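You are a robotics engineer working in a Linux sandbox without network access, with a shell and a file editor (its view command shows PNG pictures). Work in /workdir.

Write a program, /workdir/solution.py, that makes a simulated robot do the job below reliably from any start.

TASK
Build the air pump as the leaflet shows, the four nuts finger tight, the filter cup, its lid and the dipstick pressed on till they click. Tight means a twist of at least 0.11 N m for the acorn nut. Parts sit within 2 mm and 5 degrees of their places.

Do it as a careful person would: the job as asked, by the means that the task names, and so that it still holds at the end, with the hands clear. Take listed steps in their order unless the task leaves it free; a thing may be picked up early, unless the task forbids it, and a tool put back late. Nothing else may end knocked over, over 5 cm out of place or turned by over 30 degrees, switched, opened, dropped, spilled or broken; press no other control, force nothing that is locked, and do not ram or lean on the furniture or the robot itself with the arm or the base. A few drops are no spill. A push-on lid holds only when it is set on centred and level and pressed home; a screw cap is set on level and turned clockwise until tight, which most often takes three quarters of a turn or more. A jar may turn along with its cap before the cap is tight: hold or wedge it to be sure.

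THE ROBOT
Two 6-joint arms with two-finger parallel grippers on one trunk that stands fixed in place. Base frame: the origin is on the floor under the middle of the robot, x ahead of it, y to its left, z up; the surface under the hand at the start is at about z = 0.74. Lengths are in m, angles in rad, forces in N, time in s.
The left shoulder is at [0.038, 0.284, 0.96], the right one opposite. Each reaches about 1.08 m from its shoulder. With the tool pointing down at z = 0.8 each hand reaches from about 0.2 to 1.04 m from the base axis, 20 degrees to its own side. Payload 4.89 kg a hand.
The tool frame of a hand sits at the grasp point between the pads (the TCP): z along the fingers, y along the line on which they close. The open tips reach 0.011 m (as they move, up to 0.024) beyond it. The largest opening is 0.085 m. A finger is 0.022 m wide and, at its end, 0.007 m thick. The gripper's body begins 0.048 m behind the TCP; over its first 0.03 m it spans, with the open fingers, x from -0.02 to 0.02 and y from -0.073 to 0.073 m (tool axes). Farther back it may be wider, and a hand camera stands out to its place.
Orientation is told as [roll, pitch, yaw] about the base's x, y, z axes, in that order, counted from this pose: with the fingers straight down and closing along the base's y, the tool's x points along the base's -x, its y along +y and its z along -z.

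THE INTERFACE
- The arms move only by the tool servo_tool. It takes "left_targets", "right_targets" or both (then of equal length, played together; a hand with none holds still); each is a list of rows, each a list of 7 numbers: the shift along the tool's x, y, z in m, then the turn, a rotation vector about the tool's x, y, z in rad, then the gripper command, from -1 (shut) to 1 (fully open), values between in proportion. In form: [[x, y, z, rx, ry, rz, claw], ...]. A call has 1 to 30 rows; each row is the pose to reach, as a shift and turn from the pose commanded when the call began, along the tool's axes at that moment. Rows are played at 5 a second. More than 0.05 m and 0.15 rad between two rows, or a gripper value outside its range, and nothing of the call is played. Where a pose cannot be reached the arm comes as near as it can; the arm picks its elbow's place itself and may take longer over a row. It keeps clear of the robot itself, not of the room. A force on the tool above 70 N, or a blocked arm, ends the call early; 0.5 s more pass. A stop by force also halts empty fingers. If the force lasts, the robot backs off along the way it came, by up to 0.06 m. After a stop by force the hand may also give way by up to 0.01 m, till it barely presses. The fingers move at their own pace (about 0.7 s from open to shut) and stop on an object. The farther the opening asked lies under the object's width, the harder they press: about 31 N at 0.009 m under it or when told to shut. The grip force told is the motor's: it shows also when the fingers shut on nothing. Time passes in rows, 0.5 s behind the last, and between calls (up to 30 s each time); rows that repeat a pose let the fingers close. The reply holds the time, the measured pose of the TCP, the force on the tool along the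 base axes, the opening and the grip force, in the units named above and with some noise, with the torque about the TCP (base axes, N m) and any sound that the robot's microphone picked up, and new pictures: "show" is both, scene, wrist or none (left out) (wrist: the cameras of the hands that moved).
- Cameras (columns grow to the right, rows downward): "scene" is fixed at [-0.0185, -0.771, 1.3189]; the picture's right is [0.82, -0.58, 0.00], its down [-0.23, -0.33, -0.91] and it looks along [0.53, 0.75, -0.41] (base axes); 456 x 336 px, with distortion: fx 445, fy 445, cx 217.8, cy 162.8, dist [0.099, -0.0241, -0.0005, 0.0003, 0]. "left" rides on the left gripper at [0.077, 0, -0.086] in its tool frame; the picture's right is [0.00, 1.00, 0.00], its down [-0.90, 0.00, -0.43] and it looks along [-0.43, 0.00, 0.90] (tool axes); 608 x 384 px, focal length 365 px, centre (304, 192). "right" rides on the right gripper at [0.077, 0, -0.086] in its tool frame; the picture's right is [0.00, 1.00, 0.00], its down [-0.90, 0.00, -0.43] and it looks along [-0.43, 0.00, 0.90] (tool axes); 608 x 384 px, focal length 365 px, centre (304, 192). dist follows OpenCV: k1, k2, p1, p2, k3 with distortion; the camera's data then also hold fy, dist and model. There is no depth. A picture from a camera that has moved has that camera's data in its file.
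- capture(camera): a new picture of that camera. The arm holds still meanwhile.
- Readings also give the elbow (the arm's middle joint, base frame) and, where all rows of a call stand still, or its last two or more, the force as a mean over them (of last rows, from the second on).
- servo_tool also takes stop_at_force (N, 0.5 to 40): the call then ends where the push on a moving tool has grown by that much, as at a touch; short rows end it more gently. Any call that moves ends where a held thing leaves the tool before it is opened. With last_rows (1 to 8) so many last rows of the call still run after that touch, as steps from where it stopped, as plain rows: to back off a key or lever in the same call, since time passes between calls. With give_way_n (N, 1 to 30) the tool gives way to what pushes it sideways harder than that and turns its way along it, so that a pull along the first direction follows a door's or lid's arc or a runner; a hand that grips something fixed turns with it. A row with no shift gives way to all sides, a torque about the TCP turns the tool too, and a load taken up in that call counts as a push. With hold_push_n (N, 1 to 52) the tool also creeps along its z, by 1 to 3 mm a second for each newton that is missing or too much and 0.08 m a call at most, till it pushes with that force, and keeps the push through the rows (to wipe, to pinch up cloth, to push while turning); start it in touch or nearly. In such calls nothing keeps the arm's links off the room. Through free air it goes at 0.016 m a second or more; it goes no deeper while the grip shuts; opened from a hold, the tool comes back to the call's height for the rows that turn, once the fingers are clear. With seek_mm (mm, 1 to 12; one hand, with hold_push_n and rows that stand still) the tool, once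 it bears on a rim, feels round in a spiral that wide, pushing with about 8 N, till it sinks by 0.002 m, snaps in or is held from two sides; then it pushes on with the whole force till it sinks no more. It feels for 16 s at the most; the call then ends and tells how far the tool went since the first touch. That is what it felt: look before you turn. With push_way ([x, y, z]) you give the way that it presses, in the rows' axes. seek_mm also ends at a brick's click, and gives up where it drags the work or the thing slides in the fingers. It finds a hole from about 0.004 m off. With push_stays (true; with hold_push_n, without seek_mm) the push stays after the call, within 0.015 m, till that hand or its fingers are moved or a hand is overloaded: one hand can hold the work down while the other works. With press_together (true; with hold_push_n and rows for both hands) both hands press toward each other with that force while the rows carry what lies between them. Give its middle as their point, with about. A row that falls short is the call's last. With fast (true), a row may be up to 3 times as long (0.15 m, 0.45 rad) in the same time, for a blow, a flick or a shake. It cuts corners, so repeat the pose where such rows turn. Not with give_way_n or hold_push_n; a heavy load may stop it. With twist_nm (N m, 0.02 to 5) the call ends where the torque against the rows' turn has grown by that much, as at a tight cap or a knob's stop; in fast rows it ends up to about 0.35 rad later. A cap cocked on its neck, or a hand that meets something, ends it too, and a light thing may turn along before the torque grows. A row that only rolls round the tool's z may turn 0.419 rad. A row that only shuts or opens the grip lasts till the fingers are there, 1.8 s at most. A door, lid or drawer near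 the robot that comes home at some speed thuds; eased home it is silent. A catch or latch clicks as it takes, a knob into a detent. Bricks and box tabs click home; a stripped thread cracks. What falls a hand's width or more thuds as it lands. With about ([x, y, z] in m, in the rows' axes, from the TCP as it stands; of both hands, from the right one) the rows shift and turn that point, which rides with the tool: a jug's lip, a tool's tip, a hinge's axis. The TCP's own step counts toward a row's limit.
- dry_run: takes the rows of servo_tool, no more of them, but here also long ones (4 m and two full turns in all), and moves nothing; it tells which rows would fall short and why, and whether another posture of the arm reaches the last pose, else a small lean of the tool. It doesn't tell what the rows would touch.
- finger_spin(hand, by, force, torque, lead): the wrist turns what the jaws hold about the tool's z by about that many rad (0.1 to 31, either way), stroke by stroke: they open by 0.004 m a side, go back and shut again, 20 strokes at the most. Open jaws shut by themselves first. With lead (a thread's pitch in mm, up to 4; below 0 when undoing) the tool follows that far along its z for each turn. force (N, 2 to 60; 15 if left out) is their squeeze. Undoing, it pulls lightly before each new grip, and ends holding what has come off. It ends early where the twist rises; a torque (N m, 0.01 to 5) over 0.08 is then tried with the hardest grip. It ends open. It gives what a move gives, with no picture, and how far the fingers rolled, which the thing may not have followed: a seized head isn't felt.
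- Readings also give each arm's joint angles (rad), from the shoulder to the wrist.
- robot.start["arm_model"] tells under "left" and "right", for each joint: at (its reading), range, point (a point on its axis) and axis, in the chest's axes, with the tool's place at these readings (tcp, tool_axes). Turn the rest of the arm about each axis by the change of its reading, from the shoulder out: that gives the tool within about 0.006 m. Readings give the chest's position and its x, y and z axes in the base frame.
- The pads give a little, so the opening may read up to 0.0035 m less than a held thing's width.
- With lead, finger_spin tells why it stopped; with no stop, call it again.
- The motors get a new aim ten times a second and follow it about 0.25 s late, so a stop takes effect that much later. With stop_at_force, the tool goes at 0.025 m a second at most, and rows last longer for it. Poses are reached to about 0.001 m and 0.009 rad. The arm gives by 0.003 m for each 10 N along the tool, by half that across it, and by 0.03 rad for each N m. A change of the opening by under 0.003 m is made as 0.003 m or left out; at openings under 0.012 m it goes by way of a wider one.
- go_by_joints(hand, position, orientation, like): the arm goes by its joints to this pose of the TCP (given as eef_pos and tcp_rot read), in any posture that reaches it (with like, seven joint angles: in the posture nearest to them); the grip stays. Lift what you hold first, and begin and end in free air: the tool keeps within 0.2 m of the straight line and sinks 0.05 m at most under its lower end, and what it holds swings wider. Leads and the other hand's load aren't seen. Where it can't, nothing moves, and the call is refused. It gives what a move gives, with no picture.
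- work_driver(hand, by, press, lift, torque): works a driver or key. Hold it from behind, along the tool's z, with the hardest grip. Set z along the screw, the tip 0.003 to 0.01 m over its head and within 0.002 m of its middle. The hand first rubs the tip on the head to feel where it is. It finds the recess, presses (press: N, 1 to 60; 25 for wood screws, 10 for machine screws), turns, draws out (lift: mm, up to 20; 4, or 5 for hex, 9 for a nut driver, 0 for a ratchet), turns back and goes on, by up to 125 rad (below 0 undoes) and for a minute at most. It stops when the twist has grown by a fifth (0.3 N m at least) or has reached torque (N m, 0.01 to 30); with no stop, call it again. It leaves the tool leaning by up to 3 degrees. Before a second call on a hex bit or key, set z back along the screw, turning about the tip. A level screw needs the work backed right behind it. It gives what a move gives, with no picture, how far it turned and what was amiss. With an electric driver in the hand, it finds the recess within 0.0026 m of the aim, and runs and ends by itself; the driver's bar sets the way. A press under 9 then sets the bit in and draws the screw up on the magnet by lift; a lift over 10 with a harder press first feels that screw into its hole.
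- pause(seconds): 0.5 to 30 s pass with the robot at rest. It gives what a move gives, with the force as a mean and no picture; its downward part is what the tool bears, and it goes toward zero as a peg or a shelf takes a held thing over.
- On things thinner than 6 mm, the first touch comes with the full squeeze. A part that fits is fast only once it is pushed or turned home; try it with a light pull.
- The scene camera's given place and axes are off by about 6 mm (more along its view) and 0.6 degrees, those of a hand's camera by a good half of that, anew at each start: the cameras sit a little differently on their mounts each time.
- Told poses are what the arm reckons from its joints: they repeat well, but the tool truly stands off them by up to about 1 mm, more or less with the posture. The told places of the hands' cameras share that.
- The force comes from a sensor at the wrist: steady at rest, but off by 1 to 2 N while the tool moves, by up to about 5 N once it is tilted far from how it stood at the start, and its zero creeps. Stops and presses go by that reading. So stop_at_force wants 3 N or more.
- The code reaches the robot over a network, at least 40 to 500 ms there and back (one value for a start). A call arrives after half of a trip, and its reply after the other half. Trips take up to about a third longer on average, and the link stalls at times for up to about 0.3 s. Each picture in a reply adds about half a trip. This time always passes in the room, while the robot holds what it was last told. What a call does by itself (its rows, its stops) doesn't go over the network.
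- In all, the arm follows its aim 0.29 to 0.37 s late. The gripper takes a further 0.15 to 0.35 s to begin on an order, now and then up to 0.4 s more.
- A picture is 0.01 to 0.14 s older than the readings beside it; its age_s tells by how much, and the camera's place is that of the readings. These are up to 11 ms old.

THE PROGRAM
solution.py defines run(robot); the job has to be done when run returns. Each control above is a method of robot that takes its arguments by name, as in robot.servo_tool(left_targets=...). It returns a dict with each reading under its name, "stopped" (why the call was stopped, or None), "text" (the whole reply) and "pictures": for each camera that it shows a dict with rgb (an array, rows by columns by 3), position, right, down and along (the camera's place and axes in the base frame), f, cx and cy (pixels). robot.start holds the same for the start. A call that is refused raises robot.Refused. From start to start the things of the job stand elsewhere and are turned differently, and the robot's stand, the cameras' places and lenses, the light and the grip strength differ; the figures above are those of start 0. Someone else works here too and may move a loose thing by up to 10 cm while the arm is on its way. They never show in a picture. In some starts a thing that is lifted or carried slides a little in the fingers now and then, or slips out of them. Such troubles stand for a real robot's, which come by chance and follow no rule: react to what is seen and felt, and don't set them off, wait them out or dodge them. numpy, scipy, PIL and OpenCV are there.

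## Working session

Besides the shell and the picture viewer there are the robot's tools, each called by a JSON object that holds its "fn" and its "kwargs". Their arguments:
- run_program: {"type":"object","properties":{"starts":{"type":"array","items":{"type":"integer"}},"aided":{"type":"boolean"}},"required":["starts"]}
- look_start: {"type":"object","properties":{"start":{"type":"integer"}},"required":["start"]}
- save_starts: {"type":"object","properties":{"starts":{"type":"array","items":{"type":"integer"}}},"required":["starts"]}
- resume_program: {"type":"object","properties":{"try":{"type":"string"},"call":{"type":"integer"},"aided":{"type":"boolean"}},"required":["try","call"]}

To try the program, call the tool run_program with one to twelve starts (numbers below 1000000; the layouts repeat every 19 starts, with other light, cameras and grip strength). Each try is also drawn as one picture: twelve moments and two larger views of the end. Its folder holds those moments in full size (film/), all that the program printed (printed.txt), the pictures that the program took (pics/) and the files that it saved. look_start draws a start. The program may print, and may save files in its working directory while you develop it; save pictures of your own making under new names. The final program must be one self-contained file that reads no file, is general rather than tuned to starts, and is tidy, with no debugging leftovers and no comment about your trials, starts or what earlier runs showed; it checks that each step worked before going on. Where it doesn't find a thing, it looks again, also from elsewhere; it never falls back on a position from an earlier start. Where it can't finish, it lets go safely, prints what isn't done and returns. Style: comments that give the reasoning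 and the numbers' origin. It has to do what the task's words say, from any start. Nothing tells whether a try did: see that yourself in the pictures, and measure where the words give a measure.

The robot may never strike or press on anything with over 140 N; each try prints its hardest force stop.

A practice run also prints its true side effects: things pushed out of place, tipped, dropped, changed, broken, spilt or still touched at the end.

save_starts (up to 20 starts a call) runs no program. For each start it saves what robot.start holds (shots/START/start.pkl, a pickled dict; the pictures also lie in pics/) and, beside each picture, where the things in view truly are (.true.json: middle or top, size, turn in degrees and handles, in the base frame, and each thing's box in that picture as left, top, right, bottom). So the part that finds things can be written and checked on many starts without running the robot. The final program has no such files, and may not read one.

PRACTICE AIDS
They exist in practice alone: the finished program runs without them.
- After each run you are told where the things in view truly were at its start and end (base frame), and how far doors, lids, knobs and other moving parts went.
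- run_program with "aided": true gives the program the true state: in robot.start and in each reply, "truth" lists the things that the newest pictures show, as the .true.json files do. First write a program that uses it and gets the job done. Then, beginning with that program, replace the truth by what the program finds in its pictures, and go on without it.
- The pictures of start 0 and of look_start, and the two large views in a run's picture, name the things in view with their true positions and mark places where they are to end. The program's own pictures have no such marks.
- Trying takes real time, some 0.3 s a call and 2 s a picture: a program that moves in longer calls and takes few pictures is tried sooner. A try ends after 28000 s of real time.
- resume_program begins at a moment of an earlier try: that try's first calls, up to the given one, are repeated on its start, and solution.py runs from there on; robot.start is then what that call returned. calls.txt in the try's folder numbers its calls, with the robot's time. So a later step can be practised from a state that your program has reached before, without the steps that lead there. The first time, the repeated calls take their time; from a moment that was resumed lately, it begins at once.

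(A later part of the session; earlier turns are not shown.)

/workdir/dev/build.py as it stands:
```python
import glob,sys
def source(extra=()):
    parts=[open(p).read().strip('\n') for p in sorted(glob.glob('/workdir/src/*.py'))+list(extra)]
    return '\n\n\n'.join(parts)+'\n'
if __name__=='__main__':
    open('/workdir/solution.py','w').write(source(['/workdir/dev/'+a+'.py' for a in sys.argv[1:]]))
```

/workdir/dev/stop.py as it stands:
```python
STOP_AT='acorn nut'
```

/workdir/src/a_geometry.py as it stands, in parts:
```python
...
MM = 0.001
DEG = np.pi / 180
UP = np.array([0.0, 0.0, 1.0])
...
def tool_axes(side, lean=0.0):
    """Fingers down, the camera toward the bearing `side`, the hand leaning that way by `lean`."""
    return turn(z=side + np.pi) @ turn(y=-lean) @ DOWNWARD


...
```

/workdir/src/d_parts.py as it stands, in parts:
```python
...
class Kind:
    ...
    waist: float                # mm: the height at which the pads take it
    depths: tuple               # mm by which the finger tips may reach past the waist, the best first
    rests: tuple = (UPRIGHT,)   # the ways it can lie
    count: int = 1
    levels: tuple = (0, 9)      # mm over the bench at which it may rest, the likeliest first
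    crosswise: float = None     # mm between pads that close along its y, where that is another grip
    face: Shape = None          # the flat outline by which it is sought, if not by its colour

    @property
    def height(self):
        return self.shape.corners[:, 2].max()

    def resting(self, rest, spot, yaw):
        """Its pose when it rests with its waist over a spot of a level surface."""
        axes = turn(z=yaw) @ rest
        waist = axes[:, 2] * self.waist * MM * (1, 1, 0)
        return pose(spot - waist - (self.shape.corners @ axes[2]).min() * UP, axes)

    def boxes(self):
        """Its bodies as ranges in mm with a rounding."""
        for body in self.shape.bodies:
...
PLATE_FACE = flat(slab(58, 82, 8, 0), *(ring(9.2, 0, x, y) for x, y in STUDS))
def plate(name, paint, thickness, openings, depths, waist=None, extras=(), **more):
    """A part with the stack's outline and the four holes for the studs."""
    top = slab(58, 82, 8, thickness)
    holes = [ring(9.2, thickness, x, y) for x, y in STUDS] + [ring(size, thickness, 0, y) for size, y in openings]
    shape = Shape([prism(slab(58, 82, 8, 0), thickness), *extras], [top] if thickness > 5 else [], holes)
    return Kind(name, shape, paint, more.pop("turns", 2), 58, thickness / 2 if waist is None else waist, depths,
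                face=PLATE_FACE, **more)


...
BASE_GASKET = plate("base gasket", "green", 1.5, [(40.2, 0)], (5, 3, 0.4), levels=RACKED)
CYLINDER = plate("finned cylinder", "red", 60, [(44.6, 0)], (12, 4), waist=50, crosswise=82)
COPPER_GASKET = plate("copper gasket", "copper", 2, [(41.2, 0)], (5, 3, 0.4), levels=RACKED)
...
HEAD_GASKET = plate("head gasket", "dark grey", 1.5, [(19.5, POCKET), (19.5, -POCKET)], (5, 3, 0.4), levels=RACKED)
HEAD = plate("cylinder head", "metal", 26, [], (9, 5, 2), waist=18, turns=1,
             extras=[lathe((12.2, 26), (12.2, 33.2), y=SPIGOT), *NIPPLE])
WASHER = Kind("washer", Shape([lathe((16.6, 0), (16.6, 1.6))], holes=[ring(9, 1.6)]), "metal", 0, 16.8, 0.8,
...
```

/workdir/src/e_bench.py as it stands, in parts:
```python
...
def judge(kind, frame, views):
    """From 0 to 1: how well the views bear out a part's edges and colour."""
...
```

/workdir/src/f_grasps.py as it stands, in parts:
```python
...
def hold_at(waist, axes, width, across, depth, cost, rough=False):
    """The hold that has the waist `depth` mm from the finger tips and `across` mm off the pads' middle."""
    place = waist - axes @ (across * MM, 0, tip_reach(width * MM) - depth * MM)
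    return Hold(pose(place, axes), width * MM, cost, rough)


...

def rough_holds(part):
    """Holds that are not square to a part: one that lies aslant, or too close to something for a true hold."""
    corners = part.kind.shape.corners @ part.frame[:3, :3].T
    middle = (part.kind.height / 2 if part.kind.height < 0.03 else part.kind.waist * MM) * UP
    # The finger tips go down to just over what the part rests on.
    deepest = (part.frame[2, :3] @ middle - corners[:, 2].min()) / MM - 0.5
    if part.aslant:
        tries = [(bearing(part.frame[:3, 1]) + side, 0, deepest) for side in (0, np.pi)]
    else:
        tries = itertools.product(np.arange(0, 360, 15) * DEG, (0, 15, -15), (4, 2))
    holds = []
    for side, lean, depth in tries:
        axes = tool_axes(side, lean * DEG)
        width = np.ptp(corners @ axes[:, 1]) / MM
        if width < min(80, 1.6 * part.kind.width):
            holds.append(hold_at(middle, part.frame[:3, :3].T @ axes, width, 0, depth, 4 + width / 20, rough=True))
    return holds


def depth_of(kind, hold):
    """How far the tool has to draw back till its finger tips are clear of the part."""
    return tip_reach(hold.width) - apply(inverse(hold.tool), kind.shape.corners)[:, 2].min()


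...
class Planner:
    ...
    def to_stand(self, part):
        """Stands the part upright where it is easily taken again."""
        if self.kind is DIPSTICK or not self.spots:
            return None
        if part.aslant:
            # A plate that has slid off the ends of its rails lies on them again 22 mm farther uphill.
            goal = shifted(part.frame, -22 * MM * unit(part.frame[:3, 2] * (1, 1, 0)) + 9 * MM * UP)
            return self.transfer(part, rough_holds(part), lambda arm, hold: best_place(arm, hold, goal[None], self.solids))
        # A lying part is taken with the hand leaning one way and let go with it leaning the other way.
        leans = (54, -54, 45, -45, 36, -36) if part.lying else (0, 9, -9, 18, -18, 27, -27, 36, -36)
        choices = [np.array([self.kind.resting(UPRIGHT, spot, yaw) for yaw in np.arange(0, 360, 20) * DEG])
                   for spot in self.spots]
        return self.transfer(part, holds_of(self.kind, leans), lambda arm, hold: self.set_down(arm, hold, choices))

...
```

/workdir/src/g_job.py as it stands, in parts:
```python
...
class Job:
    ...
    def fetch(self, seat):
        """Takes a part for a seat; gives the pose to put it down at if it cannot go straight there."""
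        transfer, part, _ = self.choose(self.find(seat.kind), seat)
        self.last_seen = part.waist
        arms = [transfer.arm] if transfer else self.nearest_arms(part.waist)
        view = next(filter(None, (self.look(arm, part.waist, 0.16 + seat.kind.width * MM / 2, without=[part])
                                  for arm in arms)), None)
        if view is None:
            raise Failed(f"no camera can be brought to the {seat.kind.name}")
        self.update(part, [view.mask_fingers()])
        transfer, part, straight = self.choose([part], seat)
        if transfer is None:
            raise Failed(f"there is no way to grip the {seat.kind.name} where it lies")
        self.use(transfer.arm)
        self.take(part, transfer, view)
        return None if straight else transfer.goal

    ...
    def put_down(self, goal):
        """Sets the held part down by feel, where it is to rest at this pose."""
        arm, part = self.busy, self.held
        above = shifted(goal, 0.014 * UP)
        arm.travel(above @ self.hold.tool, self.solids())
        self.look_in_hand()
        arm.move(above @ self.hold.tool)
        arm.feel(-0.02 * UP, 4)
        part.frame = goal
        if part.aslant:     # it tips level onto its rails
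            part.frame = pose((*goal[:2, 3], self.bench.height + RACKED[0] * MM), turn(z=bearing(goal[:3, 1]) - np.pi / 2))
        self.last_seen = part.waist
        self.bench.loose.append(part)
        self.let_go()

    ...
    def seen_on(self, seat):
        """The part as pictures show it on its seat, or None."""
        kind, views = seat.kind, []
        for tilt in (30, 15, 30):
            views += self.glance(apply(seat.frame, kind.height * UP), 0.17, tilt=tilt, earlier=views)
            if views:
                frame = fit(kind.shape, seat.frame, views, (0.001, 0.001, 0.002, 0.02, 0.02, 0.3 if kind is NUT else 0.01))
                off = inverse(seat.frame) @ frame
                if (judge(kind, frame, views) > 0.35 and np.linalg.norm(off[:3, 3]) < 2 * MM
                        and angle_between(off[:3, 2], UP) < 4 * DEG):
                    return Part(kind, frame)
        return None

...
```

```bash
cd /workdir && python3 - <<'E'
p='src/d_parts.py'; s=open(p).read()
s=s.replace('''    return Kind(name, shape, paint, more.pop("turns", 2), 58, thickness / 2 if waist is None else waist, depths,
                face=PLATE_FACE, **more)''','''    return Kind(name, shape, paint, 1 if extras else 2, 58, thickness / 2 if waist is None else waist, depths,
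                crosswise=None if extras else 82, face=PLATE_FACE, **more)''')
s=s.replace('waist=50, crosswise=82)','waist=50)').replace('waist=18, turns=1,\n             extras','waist=18,\n             extras')
s=s.replace('''    @property
    def aslant(self):
        return 0.5 < self.frame[2, 2] < np.cos(10 * DEG)

''','')
open(p,'w').write(s)
p='src/f_grasps.py'; s=open(p).read()
a=s.index('def rough_holds'); b=s.index('def depth_of')
s=s[:a]+'''def rough_holds(part):
    """Holds that are not square to a part, for one that lies too close to something for a true hold."""
    corners = part.kind.shape.corners @ part.frame[:3, :3].T
    middle = (part.kind.height / 2 if part.kind.height < 0.03 else part.kind.waist * MM) * UP
    holds = []
    for side, lean, depth in itertools.product(np.arange(0, 360, 15) * DEG, (0, 15, -15), (4, 2)):
        axes = tool_axes(side, lean * DEG)
        width = np.ptp(corners @ axes[:, 1]) / MM
        if width < min(80, 1.6 * part.kind.width):
            holds.append(hold_at(middle, part.frame[:3, :3].T @ axes, width, 0, depth, 4 + width / 20, rough=True))
    return holds


'''+s[b:]
a=s.index('        if part.aslant:'); b=s.index('        # A lying part is taken with')
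s=s[:a]+s[b:]
open(p,'w').write(s)
p='src/g_job.py'; s=open(p).read()
a=s.index('        if part.aslant:'); b=s.index('        self.last_seen = part.waist\n        self.bench.loose.append')
s=s[:a]+s[b:]
s=s.replace('''                if (judge(kind, frame, views) > 0.35 and np.linalg.norm(off[:3, 3]) < 2 * MM
''','''                # Heights are seen less surely than places, and a part that hangs on its guides is far higher.
                if (judge(kind, frame, views) > 0.35 and np.hypot(*off[:2, 3]) < 2 * MM and abs(off[2, 3]) < 3 * MM
''')
open(p,'w').write(s)
E
cd dev; python3 plan.py 016_start6 016_start4 2>&1 | cut -c1-200 | head -40; head -3 ../runs/016_start7/calls.txt | cut -c1-200; tail -4 ../runs/016_start7/calls.txt | cut -c1-200; tail -5 ../runs/016_start7/log.txt | cut -c1-200
```

```text
016_start6 [0.59 0.03]
  copper gasket   seat  left   cost 4.9 open 85 pick [-37. 304.  20.] side 177 lean 13 place +6 side 180 lean  9 0.2s
  intake valve    bench right  cost 1.0 open 29 pick [ 111. -175.    9.] side 180 lean 18 place [-155.  -30.    0.] side-100 lean 18 4.5s
  acorn nut       bench left   cost 7.1 open 28 pick [-201. -101.    8.] side -79 lean 36 place [-185.  -45.    0.] side-110 lean 54 1.1s
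  acorn nut       bench left   cost 5.9 open 28 pick [-130. -107.    8.] side 132 lean 36 place [-140.  -15.    0.] side -90 lean 54 1.2s
  acorn nut       bench left   cost 0.9 open 28 pick [ -67. -136.    7.] side  -3 lean  0 place [-131.  -75.    7.] side-180 lean  0 1.5s
  acorn nut       bench left   cost 7.4 open 28 pick [-140.  -75.    7.] side 180 lean 36 place [-140.  -15.    0.] side -90 lean 54 0.9s
  acorn nut       bench left  rough cost 6.6 open 34 pick [ 5. 80.  6.] side  90 lean 15 place [-131.   60.    7.] side -73 lean 15 2.1s
  acorn nut       bench left   cost 7.1 open 28 pick [-140.   60.    7.] side 180 lean 36 place [-140.   60.    0.] side -90 lean 54 0.7s
Trying again: the filter cup does not go onto its seat.
Trying again: the filter cup does not go onto its seat.
Trying again: the filter cup does not go onto its seat.
Trying again: the filter cup does not go onto its seat.
Trying again: the filter cup does not go onto its seat.
Trying again: the filter cup does not go onto its seat.
  dipstick        seat  right  cost 4.6 open 32 pick [-167. -159.   11.] side 134 lean 45 place +0 side  -0 lean 45 0.3s
  cpu 73 sim 745
016_start4 [ 0.44 -0.02]
  intake valve    bench left   cost 0.6 open 29 pick [ -46. -106.    7.] side 109 lean  0 place [ -71. -120.    8.] side 180 lean  0 1.0s
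  intake valve    bench right  cost 6.6 open 29 pick [ -80. -120.    8.] side 180 lean 36 place [-170.  120.    0.] side-150 lean 54 0.4s
  acorn nut       bench right  cost 6.0 open 28 pick [ -31. -247.    8.] side-101 lean 36 place [ -50. -165.    0.] side 110 lean 54 1.1s
  acorn nut       bench right  cost 0.8 open 28 pick [ -94. -381.   10.] side-117 lean  0 place [ -41. -165.    7.] side-180 lean  0 1.6s
  acorn nut       bench right  cost 8.2 open 28 pick [ -50. -165.    7.] side   0 lean 54 place [ -50. -165.    0.] side 130 lean 36 0.4s
  NOWAY right [ 0.43 -0.19  0.81] [ 0.34 -0.19  0.79] [0.23 0.26 2.21 2.29 1.53 0.23] [ 0.67  1.01  2.72  4.56  2.09 -2.71]
    [np.float64(30.0), np.float64(30.0), np.float64(30.0)] 30.0 up [np.float64(30.0), np.float64(30.0), np.float64(30.0), np.float64(30.0), np.float64(30.0), np.float64(30.0), np.float64(30.0), np.flo
    [np.float64(16.7), np.float64(13.9), np.float64(30.0)] 11.501515578547838 up [np.float64(11.5), np.float64(17.2), -1000.0, -1000.0, -1000.0, -1000.0, np.float64(30.0), np.float64(30.0)] back [np.f
Trying again: the right hand has no free way.
  acorn nut       bench right  cost 10.6 open 28 pick [ -50. -165.    7.] side   0 lean 54 place [ -50. -165.    0.] side 130 lean 36 0.9s
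  NOWAY right [ 0.43 -0.19  0.81] [ 0.34 -0.19  0.79] [0.23 0.26 2.21 2.29 1.53 0.23] [ 0.67  1.01  2.72  4.56  2.09 -2.71]
    [np.float64(30.0), np.float64(30.0), np.float64(30.0)] 30.0 up [np.float64(30.0), np.float64(30.0), np.float64(30.0), np.float64(30.0), np.float64(30.0), np.float64(30.0), np.float64(30.0), np.flo
    [np.float64(16.7), np.float64(13.9), np.float64(30.0)] 11.501515578547838 up [np.float64(11.5), np.float64(17.2), -1000.0, -1000.0, -1000.0, -1000.0, np.float64(30.0), np.float64(30.0)] back [np.f
Trying again: the right hand has no free way.
  acorn nut       bench right  cost 13.0 open 28 pick [ -50. -165.    7.] side   0 lean 54 place [ -50. -165.    0.] side 130 lean 36 0.5s
  NOWAY right [ 0.43 -0.19  0.81] [ 0.34 -0.19  0.79] [0.23 0.26 2.21 2.29 1.53 0.23] [ 0.67  1.01  2.72  4.56  2.09 -2.71]
    [np.float64(30.0), np.float64(30.0), np.float64(30.0)] 30.0 up [np.float64(30.0), np.float64(30.0), np.float64(30.0), np.float64(30.0), np.float64(30.0), np.float64(30.0), np.float64(30.0), np.flo
    [np.float64(16.7), np.float64(13.9), np.float64(30.0)] 11.501515578547838 up [np.float64(11.5), np.float64(17.2), -1000.0, -1000.0, -1000.0, -1000.0, np.float64(30.0), np.float64(30.0)] back [np.f
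Trying again: the right hand has no free way.
  acorn nut       bench right  cost 15.4 open 28 pick [ -50. -165.    7.] side   0 lean 54 place [ -50. -165.    0.] side 130 lean 36 0.4s
  NOWAY right [ 0.43 -0.19  0.81] [ 0.34 -0.19  0.79] [0.23 0.26 2.21 2.29 1.53 0.23] [ 0.67  1.01  2.72  4.56  2.09 -2.71]
    [np.float64(30.0), np.float64(30.0), np.float64(30.0)] 30.0 up [np.float64(30.0), np.float64(30.0), np.float64(30.0), np.float64(30.0), np.float64(30.0), np.float64(30.0), np.float64(30.0), np.flo
1 7.8 s servo_tool
2 10.0 s servo_tool
3 11.1 s servo_tool
257 574.4 s servo_tool
258 575.5 s servo_tool
259 582.5 s servo_tool
260 584.0 s servo_tool
  569.9 lower True lacking -0.3 goal over seat 2.0 
  571.4 grip ask 23.8 gap 23.6 force 0 
  575.5 seen_on #67 off [-0.3  0.1  0.3] tilt 0.2 seat:err[-0.1 -0.5 -0.1] tilt0 
  575.5 ===== acorn nut calls 258
  584.0 end, cpu 75 calls 260 pics 68
```

```bash
cd /workdir && echo "STOP_AT='base gasket'" > dev/stop.py && python3 dev/build.py log stop
```

```text
(no output)
```

{"fn": "run_program", "kwargs": {"starts": [0,1,3,5,8,9,10,11,12,13,14,15], "aided": true}}

```text
start 0: the program ran to its end; ended at 151 s after 43 calls; force stops 0; side effects: none; picture: runs/018_start0/film.png
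truly, at the start (base frame, m): base gasket middle [0.583, 0.282, 0.762], turned -86.0 degrees; copper gasket middle [0.479, 0.388, 0.762], turned -87.0 degrees; head gasket middle [0.568, 0.389, 0.762], turned -83.0 degrees; valve plate middle [0.501, 0.28, 0.765], turned -90.0 degrees; finned cylinder middle [0.364, 0.103, 0.77], turned -92.0 degrees; intake valve middle [0.638, -0.217, 0.748], turned 170.0 degrees; outlet valve middle [0.432, 0.087, 0.748], turned 65.0 degrees; cylinder head middle [0.373, 0.382, 0.756], turned -108.0 degrees; stud washer middle [0.585, -0.065, 0.76], turned -90.0 degrees; stud washer middle [0.585, -0.115, 0.76], turned -90.0 degrees; stud washer middle [0.585, -0.165, 0.76], turned -90.0 degrees; stud washer middle [0.585, -0.215, 0.76], turned -90.0 degrees; filter element middle [0.553, -0.35, 0.751], turned 110.0 degrees; acorn nut middle [0.46, 0.045, 0.747], turned -16.0 degrees; acorn nut middle [0.538, 0.183, 0.747], turned 19.0 degrees; acorn nut middle [0.623, -0.317, 0.747], turned -53.0 degrees
truly, at the end (base frame, m): base gasket middle [0.583, 0.282, 0.762], turned -86.0 degrees; copper gasket middle [0.479, 0.388, 0.762], turned -87.0 degrees; head gasket middle [0.568, 0.389, 0.762], turned -83.0 degrees; intake valve middle [0.638, -0.217, 0.748], turned 170.0 degrees; cylinder head middle [0.373, 0.382, 0.756], turned -108.0 degrees; stud washer middle [0.585, -0.115, 0.76], turned -90.0 degrees; stud washer middle [0.585, -0.165, 0.76], turned -90.0 degrees; stud washer middle [0.585, -0.215, 0.76], turned -90.0 degrees; filter element middle [0.553, -0.35, 0.751], turned 110.0 degrees; acorn nut middle [0.538, 0.183, 0.747], turned 19.0 degrees; acorn nut middle [0.623, -0.317, 0.747], turned -53.0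 degrees; filter cup middle [0.468, -0.19, 0.749], turned 121.0 degrees; filter lid middle [0.528, -0.029, 0.754], turned -174.0 degrees; rotor vane middle [0.46, -0.621, 0.762], turned 0.0 degrees; rotor vane middle [0.46, -0.585, 0.762], turned 0.0 degrees; cylinder liner middle [0.58, -0.735, 0.758], turned -50.0 degrees
Stopped: stop.
Not fitted: base gasket, finned cylinder, copper gasket, valve plate, intake valve, outlet valve, head gasket, cylinder head, washer, acorn nut, filter cup, filter element, filter lid, dipstick.

start 1: the program ran to its end; ended at 147 s after 42 calls; force stops 0; side effects: none; picture: runs/018_start1/film.png
truly, at the start (base frame, m): base gasket middle [0.478, 0.183, 0.762], turned -87.0 degrees; copper gasket middle [0.39, 0.294, 0.762], turned -92.0 degrees; head gasket middle [0.48, 0.292, 0.762], turned -90.0 degrees; valve plate middle [0.392, 0.184, 0.765], turned -87.0 degrees; finned cylinder middle [0.297, 0.072, 0.77], turned 1.0 degrees; intake valve middle [0.492, -0.098, 0.748], turned -104.0 degrees; outlet valve middle [0.241, -0.195, 0.748], turned -63.0 degrees; cylinder head middle [0.38, 0.413, 0.756], turned -165.0 degrees; stud washer middle [0.485, -0.165, 0.76], turned -90.0 degrees; stud washer middle [0.485, -0.215, 0.76], turned -90.0 degrees; stud washer middle [0.485, -0.265, 0.76], turned -90.0 degrees; stud washer middle [0.485, -0.315, 0.76], turned -90.0 degrees; filter element middle [0.434, -0.247, 0.751], turned -166.0 degrees; acorn nut middle [0.533, -0.089, 0.747], turned 103.0 degrees; acorn nut middle [0.375, -0.125, 0.747], turned -16.0 degrees; acorn nut middle [0.444, -0.145, 0.747], turned -173.0 degrees
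truly, at the end (base frame, m): base gasket middle [0.478, 0.183, 0.762], turned -87.0 degrees; copper gasket middle [0.39, 0.294, 0.762], turned -92.0 degrees; head gasket middle [0.48, 0.292, 0.762], turned -90.0 degrees; valve plate middle [0.392, 0.184, 0.765], turned -87.0 degrees; finned cylinder middle [0.297, 0.072, 0.77], turned 1.0 degrees; intake valve middle [0.492, -0.098, 0.748], turned -104.0 degrees; outlet valve middle [0.241, -0.195, 0.748], turned -63.0 degrees; cylinder head middle [0.38, 0.413, 0.756], turned -165.0 degrees; stud washer middle [0.485, -0.165, 0.76], turned -90.0 degrees; stud washer middle [0.485, -0.215, 0.76], turned -90.0 degrees; stud washer middle [0.485, -0.265, 0.76], turned -90.0 degrees; stud washer middle [0.485, -0.315, 0.76], turned -90.0 degrees; filter element middle [0.434, -0.247, 0.751], turned -166.0 degrees; acorn nut middle [0.533, -0.089, 0.747], turned 103.0 degrees; acorn nut middle [0.375, -0.125, 0.747], turned -16.0 degrees; acorn nut middle [0.444, -0.145, 0.747], turned -173.0 degrees
Stopped: stop.
Not fitted: base gasket, finned cylinder, copper gasket, valve plate, intake valve, outlet valve, head gasket, cylinder head, washer, acorn nut, filter cup, filter element, filter lid, dipstick.

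start 3: the program ran to its end; ended at 146 s after 43 calls; force stops 0; side effects: none; picture: runs/018_start3/film.png
truly, at the start (base frame, m): base gasket middle [0.631, 0.234, 0.762], turned -89.0 degrees; copper gasket middle [0.542, 0.335, 0.762], turned -79.0 degrees; head gasket middle [0.625, 0.335, 0.762], turned -87.0 degrees; valve plate middle [0.554, 0.221, 0.764], turned -95.0 degrees; finned cylinder middle [0.467, 0.021, 0.77], turned -155.0 degrees; intake valve middle [0.484, -0.058, 0.748], turned 44.0 degrees; outlet valve middle [0.475, -0.117, 0.748], turned 56.0 degrees; cylinder head middle [0.418, 0.302, 0.756], turned -112.0 degrees; stud washer middle [0.635, -0.115, 0.76], turned -90.0 degrees; stud washer middle [0.635, -0.165, 0.76], turned -90.0 degrees; stud washer middle [0.635, -0.215, 0.76], turned -90.0 degrees; stud washer middle [0.635, -0.265, 0.76], turned -90.0 degrees; filter element middle [0.582, -0.169, 0.751], turned -69.0 degrees; acorn nut middle [0.588, -0.08, 0.747], turned 90.0 degrees; acorn nut middle [0.6, -0.244, 0.747], turned -8.0 degrees; acorn nut middle [0.569, -0.309, 0.747], turned 83.0 degrees
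truly, at the end (base frame, m): base gasket middle [0.631, 0.234, 0.762], turned -89.0 degrees; copper gasket middle [0.542, 0.335, 0.762], turned -79.0 degrees; head gasket middle [0.625, 0.335, 0.762], turned -87.0 degrees; valve plate middle [0.554, 0.221, 0.764], turned -95.0 degrees; finned cylinder middle [0.467, 0.021, 0.77], turned -155.0 degrees; intake valve middle [0.484, -0.058, 0.748], turned 44.0 degrees; outlet valve middle [0.475, -0.117, 0.748], turned 56.0 degrees; cylinder head middle [0.418, 0.302, 0.756], turned -112.0 degrees; stud washer middle [0.635, -0.165, 0.76], turned -90.0 degrees; stud washer middle [0.635, -0.215, 0.76], turned -90.0 degrees; stud washer middle [0.635, -0.265, 0.76], turned -90.0 degrees; filter element middle [0.582, -0.169, 0.751], turned -69.0 degrees; acorn nut middle [0.588, -0.08, 0.747], turned 90.0 degrees; acorn nut middle [0.6, -0.244, 0.747], turned -8.0 degrees; acorn nut middle [0.569, -0.309, 0.747], turned 83.0 degrees; acorn nut middle [0.555, -0.26, 0.747], turned 151.0 degrees
Stopped: stop.
Not fitted: base gasket, finned cylinder, copper gasket, valve plate, intake valve, outlet valve, head gasket, cylinder head, washer, acorn nut, filter cup, filter element, filter lid, dipstick.

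start 5: the program ran to its end; ended at 151 s after 42 calls; force stops 0; side effects: none; picture: runs/018_start5/film.png
truly, at the start (base frame, m): base gasket middle [0.533, 0.272, 0.762], turned -90.0 degrees; copper gasket middle [0.439, 0.396, 0.762], turned -90.0 degrees; head gasket middle [0.536, 0.392, 0.762], turned -92.0 degrees; valve plate middle [0.436, 0.282, 0.765], turned -87.0 degrees; finned cylinder middle [0.306, 0.163, 0.77], turned -171.0 degrees; intake valve middle [0.583, -0.113, 0.748], turned -121.0 degrees; outlet valve middle [0.367, -0.215, 0.748], turned 93.0 degrees; cylinder head middle [0.334, 0.385, 0.756], turned -55.0 degrees; stud washer middle [0.535, -0.065, 0.76], turned -90.0 degrees; stud washer middle [0.535, -0.115, 0.76], turned -90.0 degrees; stud washer middle [0.535, -0.165, 0.76], turned -90.0 degrees; stud washer middle [0.535, -0.215, 0.76], turned -90.0 degrees; filter element middle [0.469, -0.196, 0.751], turned -33.0 degrees; acorn nut middle [0.442, 0.173, 0.747], turned -168.0 degrees; acorn nut middle [0.616, 0.169, 0.747], turned -136.0 degrees; acorn nut middle [0.372, -0.15, 0.747], turned 108.0 degrees
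truly, at the end (base frame, m): base gasket middle [0.533, 0.272, 0.762], turned -90.0 degrees; copper gasket middle [0.439, 0.396, 0.762], turned -90.0 degrees; head gasket middle [0.536, 0.392, 0.762], turned -92.0 degrees; valve plate middle [0.436, 0.282, 0.765], turned -87.0 degrees; finned cylinder middle [0.306, 0.163, 0.77], turned -171.0 degrees; intake valve middle [0.583, -0.113, 0.748], turned -121.0 degrees; outlet valve middle [0.367, -0.215, 0.748], turned 93.0 degrees; cylinder head middle [0.334, 0.385, 0.756], turned -55.0 degrees; stud washer middle [0.535, -0.065, 0.76], turned -90.0 degrees; stud washer middle [0.535, -0.115, 0.76], turned -90.0 degrees; stud washer middle [0.535, -0.165, 0.76], turned -90.0 degrees; stud washer middle [0.535, -0.215, 0.76], turned -90.0 degrees; filter element middle [0.469, -0.196, 0.751], turned -33.0 degrees; acorn nut middle [0.442, 0.173, 0.747], turned -168.0 degrees; acorn nut middle [0.372, -0.15, 0.747], turned 108.0 degrees; acorn nut middle [0.417, -0.141, 0.747], turned -135.0 degrees
Stopped: stop.
Not fitted: base gasket, finned cylinder, copper gasket, valve plate, intake valve, outlet valve, head gasket, cylinder head, washer, acorn nut, filter cup, filter element, filter lid, dipstick.

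start 8: the program ran to its end; ended at 155 s after 43 calls; force stops 0; side effects: none; picture: runs/018_start8/film.png
truly, at the start (base frame, m): base gasket middle [0.58, 0.278, 0.762], turned -94.0 degrees; copper gasket middle [0.483, 0.389, 0.762], turned -94.0 degrees; head gasket middle [0.583, 0.399, 0.762], turned -87.0 degrees; valve plate middle [0.485, 0.277, 0.765], turned -90.0 degrees; finned cylinder middle [0.433, 0.006, 0.77], turned 100.0 degrees; intake valve middle [0.393, -0.139, 0.748], turned 38.0 degrees; outlet valve middle [0.348, 0.022, 0.748], turned -22.0 degrees; cylinder head middle [0.389, 0.364, 0.756], turned 67.0 degrees; stud washer middle [0.585, -0.065, 0.76], turned -90.0 degrees; stud washer middle [0.584, -0.131, 0.75], turned -88.0 degrees; stud washer middle [0.585, -0.165, 0.76], turned -90.0 degrees; stud washer middle [0.585, -0.215, 0.76], turned -90.0 degrees; filter element middle [0.597, -0.318, 0.751], turned -146.0 degrees; acorn nut middle [0.506, -0.257, 0.747], turned -21.0 degrees; acorn nut middle [0.621, -0.042, 0.747], turned -21.0 degrees; acorn nut middle [0.646, 0.116, 0.747], turned -161.0 degrees
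truly, at the end (base frame, m): copper gasket middle [0.483, 0.389, 0.762], turned -94.0 degrees; head gasket middle [0.583, 0.399, 0.762], turned -87.0 degrees; cylinder head middle [0.389, 0.364, 0.756], turned 67.0 degrees; stud washer middle [0.584, -0.131, 0.75], turned -88.0 degrees; stud washer middle [0.585, -0.165, 0.76], turned -90.0 degrees; stud washer middle [0.585, -0.215, 0.76], turned -90.0 degrees; filter element middle [0.597, -0.318, 0.751], turned -146.0 degrees; acorn nut middle [0.506, -0.257, 0.747], turned -21.0 degrees; acorn nut middle [0.621, -0.042, 0.747], turned -21.0 degrees; acorn nut middle [0.515, -0.144, 0.747], turned 44.0 degrees; filter cup middle [0.395, -0.222, 0.749], turned -29.0 degrees; oil dipstick middle [0.471, -0.196, 0.75], turned -14.0 degrees; rotor vane middle [0.46, -0.621, 0.762], turned 0.0 degrees; rotor vane middle [0.46, -0.585, 0.762], turned 0.0 degrees; cylinder liner middle [0.58, -0.735, 0.758], turned -50.0 degrees
Stopped: stop.
Not fitted: base gasket, finned cylinder, copper gasket, valve plate, intake valve, outlet valve, head gasket, cylinder head, washer, acorn nut, filter cup, filter element, filter lid, dipstick.

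start 9: the program ran to its end; ended at 61 s after 18 calls; force stops 0; side effects: none; picture: runs/018_start9/film.png
truly, at the start (base frame, m): base gasket middle [0.476, 0.129, 0.762], turned -99.0 degrees; copper gasket middle [0.399, 0.237, 0.762], turned -87.0 degrees; head gasket middle [0.479, 0.242, 0.762], turned -90.0 degrees; valve plate middle [0.385, 0.127, 0.765], turned -90.0 degrees; finned cylinder middle [0.311, -0.04, 0.77], turned 113.0 degrees; intake valve middle [0.367, -0.15, 0.748], turned 140.0 degrees; outlet valve middle [0.299, -0.262, 0.748], turned 97.0 degrees; cylinder head middle [0.343, 0.361, 0.756], turned 177.0 degrees; stud washer middle [0.485, -0.215, 0.76], turned -90.0 degrees; stud washer middle [0.485, -0.265, 0.76], turned -90.0 degrees; stud washer middle [0.485, -0.315, 0.76], turned -90.0 degrees; filter element middle [0.436, -0.446, 0.751], turned -89.0 degrees; acorn nut middle [0.332, -0.408, 0.747], turned 78.0 degrees; acorn nut middle [0.514, -0.01, 0.747], turned 74.0 degrees; acorn nut middle [0.422, -0.337, 0.747], turned 40.0 degrees; acorn nut middle [0.293, -0.206, 0.747], turned -89.0 degrees
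truly, at the end (base frame, m): base gasket middle [0.476, 0.129, 0.762], turned -99.0 degrees; copper gasket middle [0.399, 0.237, 0.762], turned -87.0 degrees; head gasket middle [0.479, 0.242, 0.762], turned -90.0 degrees; valve plate middle [0.385, 0.127, 0.765], turned -90.0 degrees; finned cylinder middle [0.311, -0.04, 0.77], turned 113.0 degrees; intake valve middle [0.367, -0.15, 0.748], turned 140.0 degrees; outlet valve middle [0.299, -0.262, 0.748], turned 97.0 degrees; cylinder head middle [0.343, 0.361, 0.756], turned 177.0 degrees; stud washer middle [0.485, -0.215, 0.76], turned -90.0 degrees; stud washer middle [0.485, -0.265, 0.76], turned -90.0 degrees; stud washer middle [0.485, -0.315, 0.76], turned -90.0 degrees; stud washer middle [0.485, -0.365, 0.76], turned -90.0 degrees; filter element middle [0.436, -0.446, 0.751], turned -89.0 degrees; acorn nut middle [0.332, -0.408, 0.747], turned 78.0 degrees; acorn nut middle [0.422, -0.337, 0.747], turned 40.0 degrees; acorn nut middle [0.293, -0.206, 0.747], turned -89.0 degrees
Stopped: the left camera does not show the pump as it should be.
Not fitted: base gasket, finned cylinder, copper gasket, valve plate, intake valve, outlet valve, head gasket, cylinder head, washer, acorn nut, filter cup, filter element, filter lid, dipstick.

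start 10: the program ran to its end; ended at 121 s after 44 calls; force stops 0; side effects: none; picture: runs/018_start10/film.png
truly, at the start (base frame, m): base gasket middle [0.585, 0.329, 0.762], turned -84.0 degrees; copper gasket middle [0.489, 0.445, 0.762], turned -92.0 degrees; head gasket middle [0.579, 0.442, 0.762], turned -90.0 degrees; valve plate middle [0.483, 0.327, 0.765], turned -85.0 degrees; finned cylinder middle [0.407, 0.2, 0.77], turned -99.0 degrees; intake valve middle [0.392, 0.275, 0.748], turned -166.0 degrees; outlet valve middle [0.627, -0.144, 0.748], turned -176.0 degrees; cylinder head middle [0.399, 0.564, 0.756], turned 162.0 degrees; stud washer middle [0.585, -0.015, 0.76], turned -90.0 degrees; stud washer middle [0.585, -0.065, 0.76], turned -90.0 degrees; stud washer middle [0.585, -0.115, 0.76], turned -90.0 degrees; stud washer middle [0.585, -0.165, 0.76], turned -90.0 degrees; filter element middle [0.503, -0.117, 0.751], turned 179.0 degrees; acorn nut middle [0.642, 0.09, 0.747], turned -36.0 degrees; acorn nut middle [0.353, -0.215, 0.747], turned -135.0 degrees; acorn nut middle [0.481, -0.062, 0.747], turned 1.0 degrees
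truly, at the end (base frame, m): base gasket middle [0.585, 0.329, 0.762], turned -84.0 degrees; copper gasket middle [0.489, 0.445, 0.762], turned -92.0 degrees; head gasket middle [0.579, 0.442, 0.762], turned -90.0 degrees; valve plate middle [0.483, 0.327, 0.765], turned -85.0 degrees; finned cylinder middle [0.407, 0.2, 0.77], turned -99.0 degrees; intake valve middle [0.392, 0.275, 0.748], turned -166.0 degrees; outlet valve middle [0.627, -0.144, 0.748], turned -176.0 degrees; cylinder head middle [0.399, 0.564, 0.756], turned 162.0 degrees; stud washer middle [0.585, -0.015, 0.76], turned -90.0 degrees; stud washer middle [0.585, -0.065, 0.76], turned -90.0 degrees; stud washer middle [0.585, -0.115, 0.76], turned -90.0 degrees; stud washer middle [0.585, -0.165, 0.76], turned -90.0 degrees; filter element middle [0.503, -0.117, 0.751], turned 179.0 degrees; acorn nut middle [0.642, 0.09, 0.747], turned -36.0 degrees; acorn nut middle [0.353, -0.215, 0.747], turned -135.0 degrees; acorn nut middle [0.481, -0.062, 0.747], turned 1.0 degrees
Stopped: stop.
Not fitted: base gasket, finned cylinder, copper gasket, valve plate, intake valve, outlet valve, head gasket, cylinder head, washer, acorn nut, filter cup, filter element, filter lid, dipstick.
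The hands stay where they are: the right hand has no free way.

start 11: the program ran to its end; ended at 143 s after 42 calls; force stops 0; side effects: none; picture: runs/018_start11/film.png
truly, at the start (base frame, m): base gasket middle [0.481, 0.178, 0.762], turned -100.0 degrees; copper gasket middle [0.395, 0.294, 0.762], turned -74.0 degrees; head gasket middle [0.48, 0.292, 0.762], turned -90.0 degrees; valve plate middle [0.385, 0.177, 0.765], turned -90.0 degrees; finned cylinder middle [0.301, 0.06, 0.77], turned 135.0 degrees; intake valve middle [0.272, -0.142, 0.748], turned 162.0 degrees; outlet valve middle [0.355, -0.311, 0.748], turned -102.0 degrees; cylinder head middle [0.284, 0.355, 0.756], turned -88.0 degrees; stud washer middle [0.485, -0.165, 0.76], turned -90.0 degrees; stud washer middle [0.486, -0.23, 0.75], turned -93.0 degrees; stud washer middle [0.485, -0.265, 0.76], turned -90.0 degrees; stud washer middle [0.485, -0.315, 0.76], turned -90.0 degrees; filter element middle [0.493, -0.105, 0.751], turned -88.0 degrees; acorn nut middle [0.38, -0.208, 0.747], turned -19.0 degrees; acorn nut middle [0.445, -0.231, 0.747], turned 148.0 degrees; acorn nut middle [0.394, -0.118, 0.747], turned -71.0 degrees
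truly, at the end (base frame, m): base gasket middle [0.481, 0.178, 0.762], turned -100.0 degrees; copper gasket middle [0.395, 0.294, 0.762], turned -74.0 degrees; head gasket middle [0.48, 0.292, 0.762], turned -90.0 degrees; valve plate middle [0.385, 0.177, 0.765], turned -90.0 degrees; finned cylinder middle [0.301, 0.06, 0.77], turned 135.0 degrees; intake valve middle [0.272, -0.142, 0.748], turned 162.0 degrees; outlet valve middle [0.355, -0.311, 0.748], turned -102.0 degrees; cylinder head middle [0.284, 0.355, 0.756], turned -88.0 degrees; stud washer middle [0.485, -0.165, 0.76], turned -90.0 degrees; stud washer middle [0.486, -0.23, 0.75], turned -93.0 degrees; stud washer middle [0.485, -0.265, 0.76], turned -90.0 degrees; stud washer middle [0.485, -0.315, 0.76], turned -90.0 degrees; filter element middle [0.493, -0.105, 0.751], turned -88.0 degrees; acorn nut middle [0.38, -0.208, 0.747], turned -19.0 degrees; acorn nut middle [0.445, -0.231, 0.747], turned 148.0 degrees; acorn nut middle [0.394, -0.118, 0.747], turned -71.0 degrees
Stopped: stop.
Not fitted: base gasket, finned cylinder, copper gasket, valve plate, intake valve, outlet valve, head gasket, cylinder head, washer, acorn nut, filter cup, filter element, filter lid, dipstick.

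start 12: the program ran to its end; ended at 183 s after 50 calls; force stops 0; side effects: none; picture: runs/018_start12/film.png
truly, at the start (base frame, m): base gasket middle [0.83, 0.427, 0.762], turned -90.0 degrees; copper gasket middle [0.735, 0.542, 0.762], turned -90.0 degrees; head gasket middle [0.836, 0.535, 0.762], turned -94.0 degrees; valve plate middle [0.746, 0.437, 0.765], turned -76.0 degrees; finned cylinder middle [0.683, 0.189, 0.77], turned -97.0 degrees; intake valve middle [0.669, 0.098, 0.748], turned 58.0 degrees; outlet valve middle [0.782, 0.347, 0.748], turned -71.0 degrees; cylinder head middle [0.668, 0.655, 0.756], turned 36.0 degrees; stud washer middle [0.835, 0.085, 0.76], turned -90.0 degrees; stud washer middle [0.835, 0.035, 0.76], turned -90.0 degrees; stud washer middle [0.835, -0.015, 0.76], turned -90.0 degrees; stud washer middle [0.835, -0.065, 0.76], turned -90.0 degrees; filter element middle [0.886, 0.19, 0.751], turned -45.0 degrees; acorn nut middle [0.882, 0.302, 0.747], turned 114.0 degrees; acorn nut middle [0.638, 0.323, 0.747], turned 81.0 degrees; acorn nut middle [0.618, 0.147, 0.747], turned -117.0 degrees
truly, at the end (base frame, m): base gasket middle [0.83, 0.427, 0.762], turned -90.0 degrees; finned cylinder middle [0.683, 0.189, 0.77], turned -97.0 degrees; cylinder head middle [0.668, 0.655, 0.756], turned 36.0 degrees; stud washer middle [0.835, -0.015, 0.76], turned -90.0 degrees; stud washer middle [0.835, -0.065, 0.76], turned -90.0 degrees; filter element middle [0.886, 0.19, 0.751], turned -45.0 degrees; acorn nut middle [0.882, 0.302, 0.747], turned 114.0 degrees; acorn nut middle [0.851, -0.199, 0.747], turned -22.0 degrees; filter lid middle [0.664, -0.151, 0.754], turned 105.0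 degrees; oil dipstick middle [0.877, 0.238, 0.75], turned 86.0 degrees
Stopped: stop.
Not fitted: base gasket, finned cylinder, copper gasket, valve plate, intake valve, outlet valve, head gasket, cylinder head, washer, acorn nut, filter cup, filter element, filter lid, dipstick.

start 13: the program ran to its end; ended at 67 s after 19 calls; force stops 0; side effects: none; picture: runs/018_start13/film.png
truly, at the start (base frame, m): base gasket middle [0.63, 0.177, 0.762], turned -90.0 degrees; copper gasket middle [0.535, 0.292, 0.762], turned -90.0 degrees; head gasket middle [0.636, 0.291, 0.762], turned -89.0 degrees; valve plate middle [0.545, 0.175, 0.765], turned -85.0 degrees; finned cylinder middle [0.458, 0.008, 0.77], turned -107.0 degrees; intake valve middle [0.487, -0.12, 0.748], turned -68.0 degrees; outlet valve middle [0.452, -0.365, 0.748], turned -27.0 degrees; cylinder head middle [0.453, 0.229, 0.756], turned -87.0 degrees; stud washer middle [0.635, -0.165, 0.76], turned -90.0 degrees; stud washer middle [0.635, -0.215, 0.76], turned -90.0 degrees; stud washer middle [0.635, -0.265, 0.76], turned -90.0 degrees; stud washer middle [0.635, -0.315, 0.76], turned -90.0 degrees; filter element middle [0.55, -0.3, 0.751], turned 131.0 degrees; acorn nut middle [0.472, 0.131, 0.747], turned -55.0 degrees; acorn nut middle [0.569, -0.19, 0.747], turned 78.0 degrees; acorn nut middle [0.399, -0.121, 0.747], turned -119.0 degrees
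truly, at the end (base frame, m): base gasket middle [0.63, 0.177, 0.762], turned -90.0 degrees; head gasket middle [0.636, 0.291, 0.762], turned -89.0 degrees; intake valve middle [0.487, -0.12, 0.748], turned -68.0 degrees; outlet valve middle [0.452, -0.365, 0.748], turned -27.0 degrees; stud washer middle [0.635, -0.165, 0.76], turned -90.0 degrees; stud washer middle [0.635, -0.215, 0.76], turned -90.0 degrees; stud washer middle [0.635, -0.265, 0.76], turned -90.0 degrees; stud washer middle [0.635, -0.315, 0.76], turned -90.0 degrees; filter element middle [0.55, -0.3, 0.751], turned 131.0 degrees; acorn nut middle [0.569, -0.19, 0.747], turned 78.0 degrees; acorn nut middle [0.656, -0.122, 0.747], turned -11.0 degrees; filter cup middle [0.631, 0.094, 0.749], turned 72.0 degrees; filter lid middle [0.425, -0.468, 0.754], turned -175.0 degrees; oil dipstick middle [0.504, -0.22, 0.75], turned -151.0 degrees; rotor vane middle [0.51, -0.685, 0.762], turned 0.0 degrees; rotor vane middle [0.51, -0.721, 0.762], turned 0.0 degrees
Stopped: the left camera does not show the pump as it should be.
Not fitted: base gasket, finned cylinder, copper gasket, valve plate, intake valve, outlet valve, head gasket, cylinder head, washer, acorn nut, filter cup, filter element, filter lid, dipstick.

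start 14: the program ran to its end; ended at 143 s after 42 calls; force stops 0; side effects: none; picture: runs/018_start14/film.png
truly, at the start (base frame, m): base gasket middle [0.489, 0.172, 0.762], turned -91.0 degrees; copper gasket middle [0.384, 0.292, 0.762], turned -95.0 degrees; head gasket middle [0.468, 0.299, 0.762], turned -91.0 degrees; valve plate middle [0.396, 0.183, 0.765], turned -92.0 degrees; finned cylinder middle [0.324, -0.034, 0.77], turned -10.0 degrees; intake valve middle [0.282, -0.331, 0.748], turned -6.0 degrees; stud washer middle [0.485, -0.165, 0.76], turned -90.0 degrees; stud washer middle [0.485, -0.215, 0.76], turned -90.0 degrees; stud washer middle [0.485, -0.265, 0.76], turned -90.0 degrees; stud washer middle [0.485, -0.315, 0.76], turned -90.0 degrees; filter element middle [0.418, -0.171, 0.751], turned 60.0 degrees; acorn nut middle [0.519, -0.084, 0.747], turned 175.0 degrees; acorn nut middle [0.33, -0.242, 0.747], turned 11.0 degrees; acorn nut middle [0.411, -0.249, 0.747], turned 55.0 degrees; filter cup middle [0.525, -0.41, 0.749], turned 159.0 degrees; filter lid middle [0.295, -0.162, 0.754], turned -169.0 degrees
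truly, at the end (base frame, m): base gasket middle [0.489, 0.172, 0.762], turned -91.0 degrees; copper gasket middle [0.384, 0.292, 0.762], turned -95.0 degrees; head gasket middle [0.468, 0.299, 0.762], turned -91.0 degrees; valve plate middle [0.396, 0.183, 0.765], turned -92.0 degrees; intake valve middle [0.282, -0.331, 0.748], turned -6.0 degrees; cylinder head middle [0.353, 0.407, 0.756], turned 14.0 degrees; stud washer middle [0.485, -0.265, 0.76], turned -90.0 degrees; stud washer middle [0.485, -0.315, 0.76], turned -90.0 degrees; filter element middle [0.418, -0.171, 0.751], turned 60.0 degrees; acorn nut middle [0.484, 0.091, 0.747], turned 69.0 degrees; acorn nut middle [0.519, -0.084, 0.747], turned 175.0 degrees; acorn nut middle [0.33, -0.242, 0.747], turned 11.0 degrees; acorn nut middle [0.411, -0.249, 0.747], turned 55.0 degrees; filter cup middle [0.525, -0.41, 0.749], turned 159.0 degrees; oil dipstick middle [0.421, -0.453, 0.75], turned -53.0 degrees; rotor vane middle [0.36, -0.685, 0.762], turned 0.0 degrees
Stopped: stop.
Not fitted: base gasket, finned cylinder, copper gasket, valve plate, intake valve, outlet valve, head gasket, cylinder head, washer, acorn nut, filter cup, filter element, filter lid, dipstick.

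start 15: the program ran to its end; ended at 147 s after 43 calls; force stops 0; side effects: none; picture: runs/018_start15/film.png
truly, at the start (base frame, m): base gasket middle [0.533, 0.22, 0.762], turned -94.0 degrees; copper gasket middle [0.435, 0.342, 0.762], turned -90.0 degrees; head gasket middle [0.519, 0.345, 0.762], turned -84.0 degrees; valve plate middle [0.442, 0.228, 0.765], turned -73.0 degrees; finned cylinder middle [0.314, 0.216, 0.77], turned -93.0 degrees; intake valve middle [0.57, -0.187, 0.748], turned -81.0 degrees; outlet valve middle [0.459, 0.152, 0.748], turned -45.0 degrees; cylinder head middle [0.338, 0.377, 0.756], turned -124.0 degrees; stud washer middle [0.535, -0.115, 0.76], turned -90.0 degrees; stud washer middle [0.535, -0.165, 0.76], turned -90.0 degrees; stud washer middle [0.535, -0.215, 0.76], turned -90.0 degrees; stud washer middle [0.535, -0.265, 0.76], turned -90.0 degrees; filter element middle [0.53, -0.409, 0.751], turned -104.0 degrees; acorn nut middle [0.414, -0.059, 0.747], turned -86.0 degrees; acorn nut middle [0.428, -0.168, 0.747], turned -176.0 degrees; acorn nut middle [0.532, 0.112, 0.747], turned -96.0 degrees
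truly, at the end (base frame, m): base gasket middle [0.533, 0.22, 0.762], turned -94.0 degrees; copper gasket middle [0.435, 0.342, 0.762], turned -90.0 degrees; head gasket middle [0.519, 0.345, 0.762], turned -84.0 degrees; valve plate middle [0.442, 0.228, 0.765], turned -73.0 degrees; finned cylinder middle [0.314, 0.216, 0.77], turned -93.0 degrees; cylinder head middle [0.338, 0.377, 0.756], turned -124.0 degrees; filter element middle [0.53, -0.409, 0.751], turned -104.0 degrees; acorn nut middle [0.414, -0.059, 0.747], turned -86.0 degrees; acorn nut middle [0.428, -0.168, 0.747], turned -176.0 degrees; acorn nut middle [0.532, 0.112, 0.747], turned -96.0 degrees; acorn nut middle [0.412, -0.22, 0.747], turned 82.0 degrees; filter cup middle [0.4, 0.089, 0.749], turned 23.0 degrees; oil dipstick middle [0.343, -0.126, 0.75], turned -91.0 degrees; rotor vane middle [0.41, -0.671, 0.762], turned 0.0 degrees; rotor vane middle [0.41, -0.635, 0.762], turned 0.0 degrees; cylinder liner middle [0.53, -0.785, 0.758], turned -50.0 degrees
Stopped: stop.
Not fitted: base gasket, finned cylinder, copper gasket, valve plate, intake valve, outlet valve, head gasket, cylinder head, washer, acorn nut, filter cup, filter element, filter lid, dipstick.
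```

```bash
cd /workdir
grep -h "survey\|find_pump" runs/018_start*/log.txt | cut -c1-230
```

```text
   12.8 find_pump [538.8  78.4 740. ] yaw0 tilt0.0 [4.1s]
  118.0 survey pump [539.9  79.5 740.6] yaw -0.00 offsets [array([0., 0., 0.]), array([-0.6, -0.1, -0. ])] found 20 missing [] weak [] [44.5s]
   12.7 find_pump [441.3 -23.2 739.5] yaw1 tilt0.0 [3.6s]
  118.4 survey pump [439.9 -19.8 740.1] yaw 0.12 offsets [array([0., 0., 0.]), array([ 0.4, -0.1, -0.2])] found 20 missing [] weak [('dipstick', 0.58)] [41.1s]
   12.7 find_pump [542.5 129.2 744.5] yaw0 tilt0.0 [3.4s]
  121.2 survey pump [541.  129.3 742. ] yaw 0.60 offsets [array([0., 0., 0.]), array([ 1.1, -0.6,  2.1])] found 20 missing [] weak [('filter lid', 0.59), ('finned cylinder', 0.59), ('acorn nut', 0.57), ('valve plate', 0.5), ('inta
   12.5 find_pump [438.4 -22.4 740.3] yaw0 tilt0.0 [4.8s]
  112.6 survey pump [440.2 -20.3 740.5] yaw -0.03 offsets [array([0., 0., 0.]), array([ 0. , -0.2, -0.1])] found 20 missing [] weak [] [45.7s]
   15.1 find_pump [790.1 229.9 740.2] yaw0 tilt0.0 [4.8s]
  174.6 survey pump [790.9 230.3 741. ] yaw 0.01 offsets [array([0., 0., 0.]), array([0.6, 0.2, 0.2])] found 20 missing [] weak [('copper gasket', 0.58)] [44.7s]
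   12.8 find_pump [589.5 -23.3 745.6] yaw0 tilt0.0 [4.1s]
   56.0   ! survey Failed the left camera does not show the pump as it should be
   11.9 find_pump [438.7 -22.8 739.2] yaw-0 tilt0.0 [4.6s]
  110.4 survey pump [440.4 -20.6 740.3] yaw 0.02 offsets [array([0., 0., 0.]), array([ 0.2, -0.4,  0.1])] found 20 missing [] weak [('filter cup', 0.52)] [46.0s]
   11.2 find_pump [488.4  28.2 739. ] yaw-0 tilt0.0 [3.5s]
  117.3 survey pump [489.3  28.8 740.2] yaw -0.08 offsets [array([0., 0., 0.]), array([ 0.3, -1.3, -0.1])] found 20 missing [] weak [('filter cup', 0.51)] [38.6s]
   12.1 find_pump [591.3  30.7 740.3] yaw0 tilt0.0 [4.3s]
  113.6 survey pump [589.9  29.4 740. ] yaw 0.01 offsets [array([0., 0., 0.]), array([-0.7, -0.4, -1.2])] found 20 missing [] weak [('copper gasket', 0.58)] [44.8s]
   15.7 find_pump [490.1  77.2 738.8] yaw0 tilt0.0 [4.2s]
  117.4 survey pump [490.   80.  740.4] yaw 0.00 offsets [array([0., 0., 0.]), array([0.1, 0.3, 0.3])] found 20 missing [] weak [] [44.6s]
   13.1 find_pump [540.9  82.2 735.2] yaw0 tilt0.0 [4.2s]
  121.7 survey pump [539.6  80.2 736.8] yaw 0.16 offsets [array([0., 0., 0.]), array([-0.8,  0.1, -3.1])] found 20 missing [] weak [('outlet valve', 0.57)] [45.0s]
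   11.7 find_pump [440.1 -73.6 742.2] yaw-0 tilt0.0 [3.2s]
   50.1   ! survey Failed the left camera does not show the pump as it should be
```

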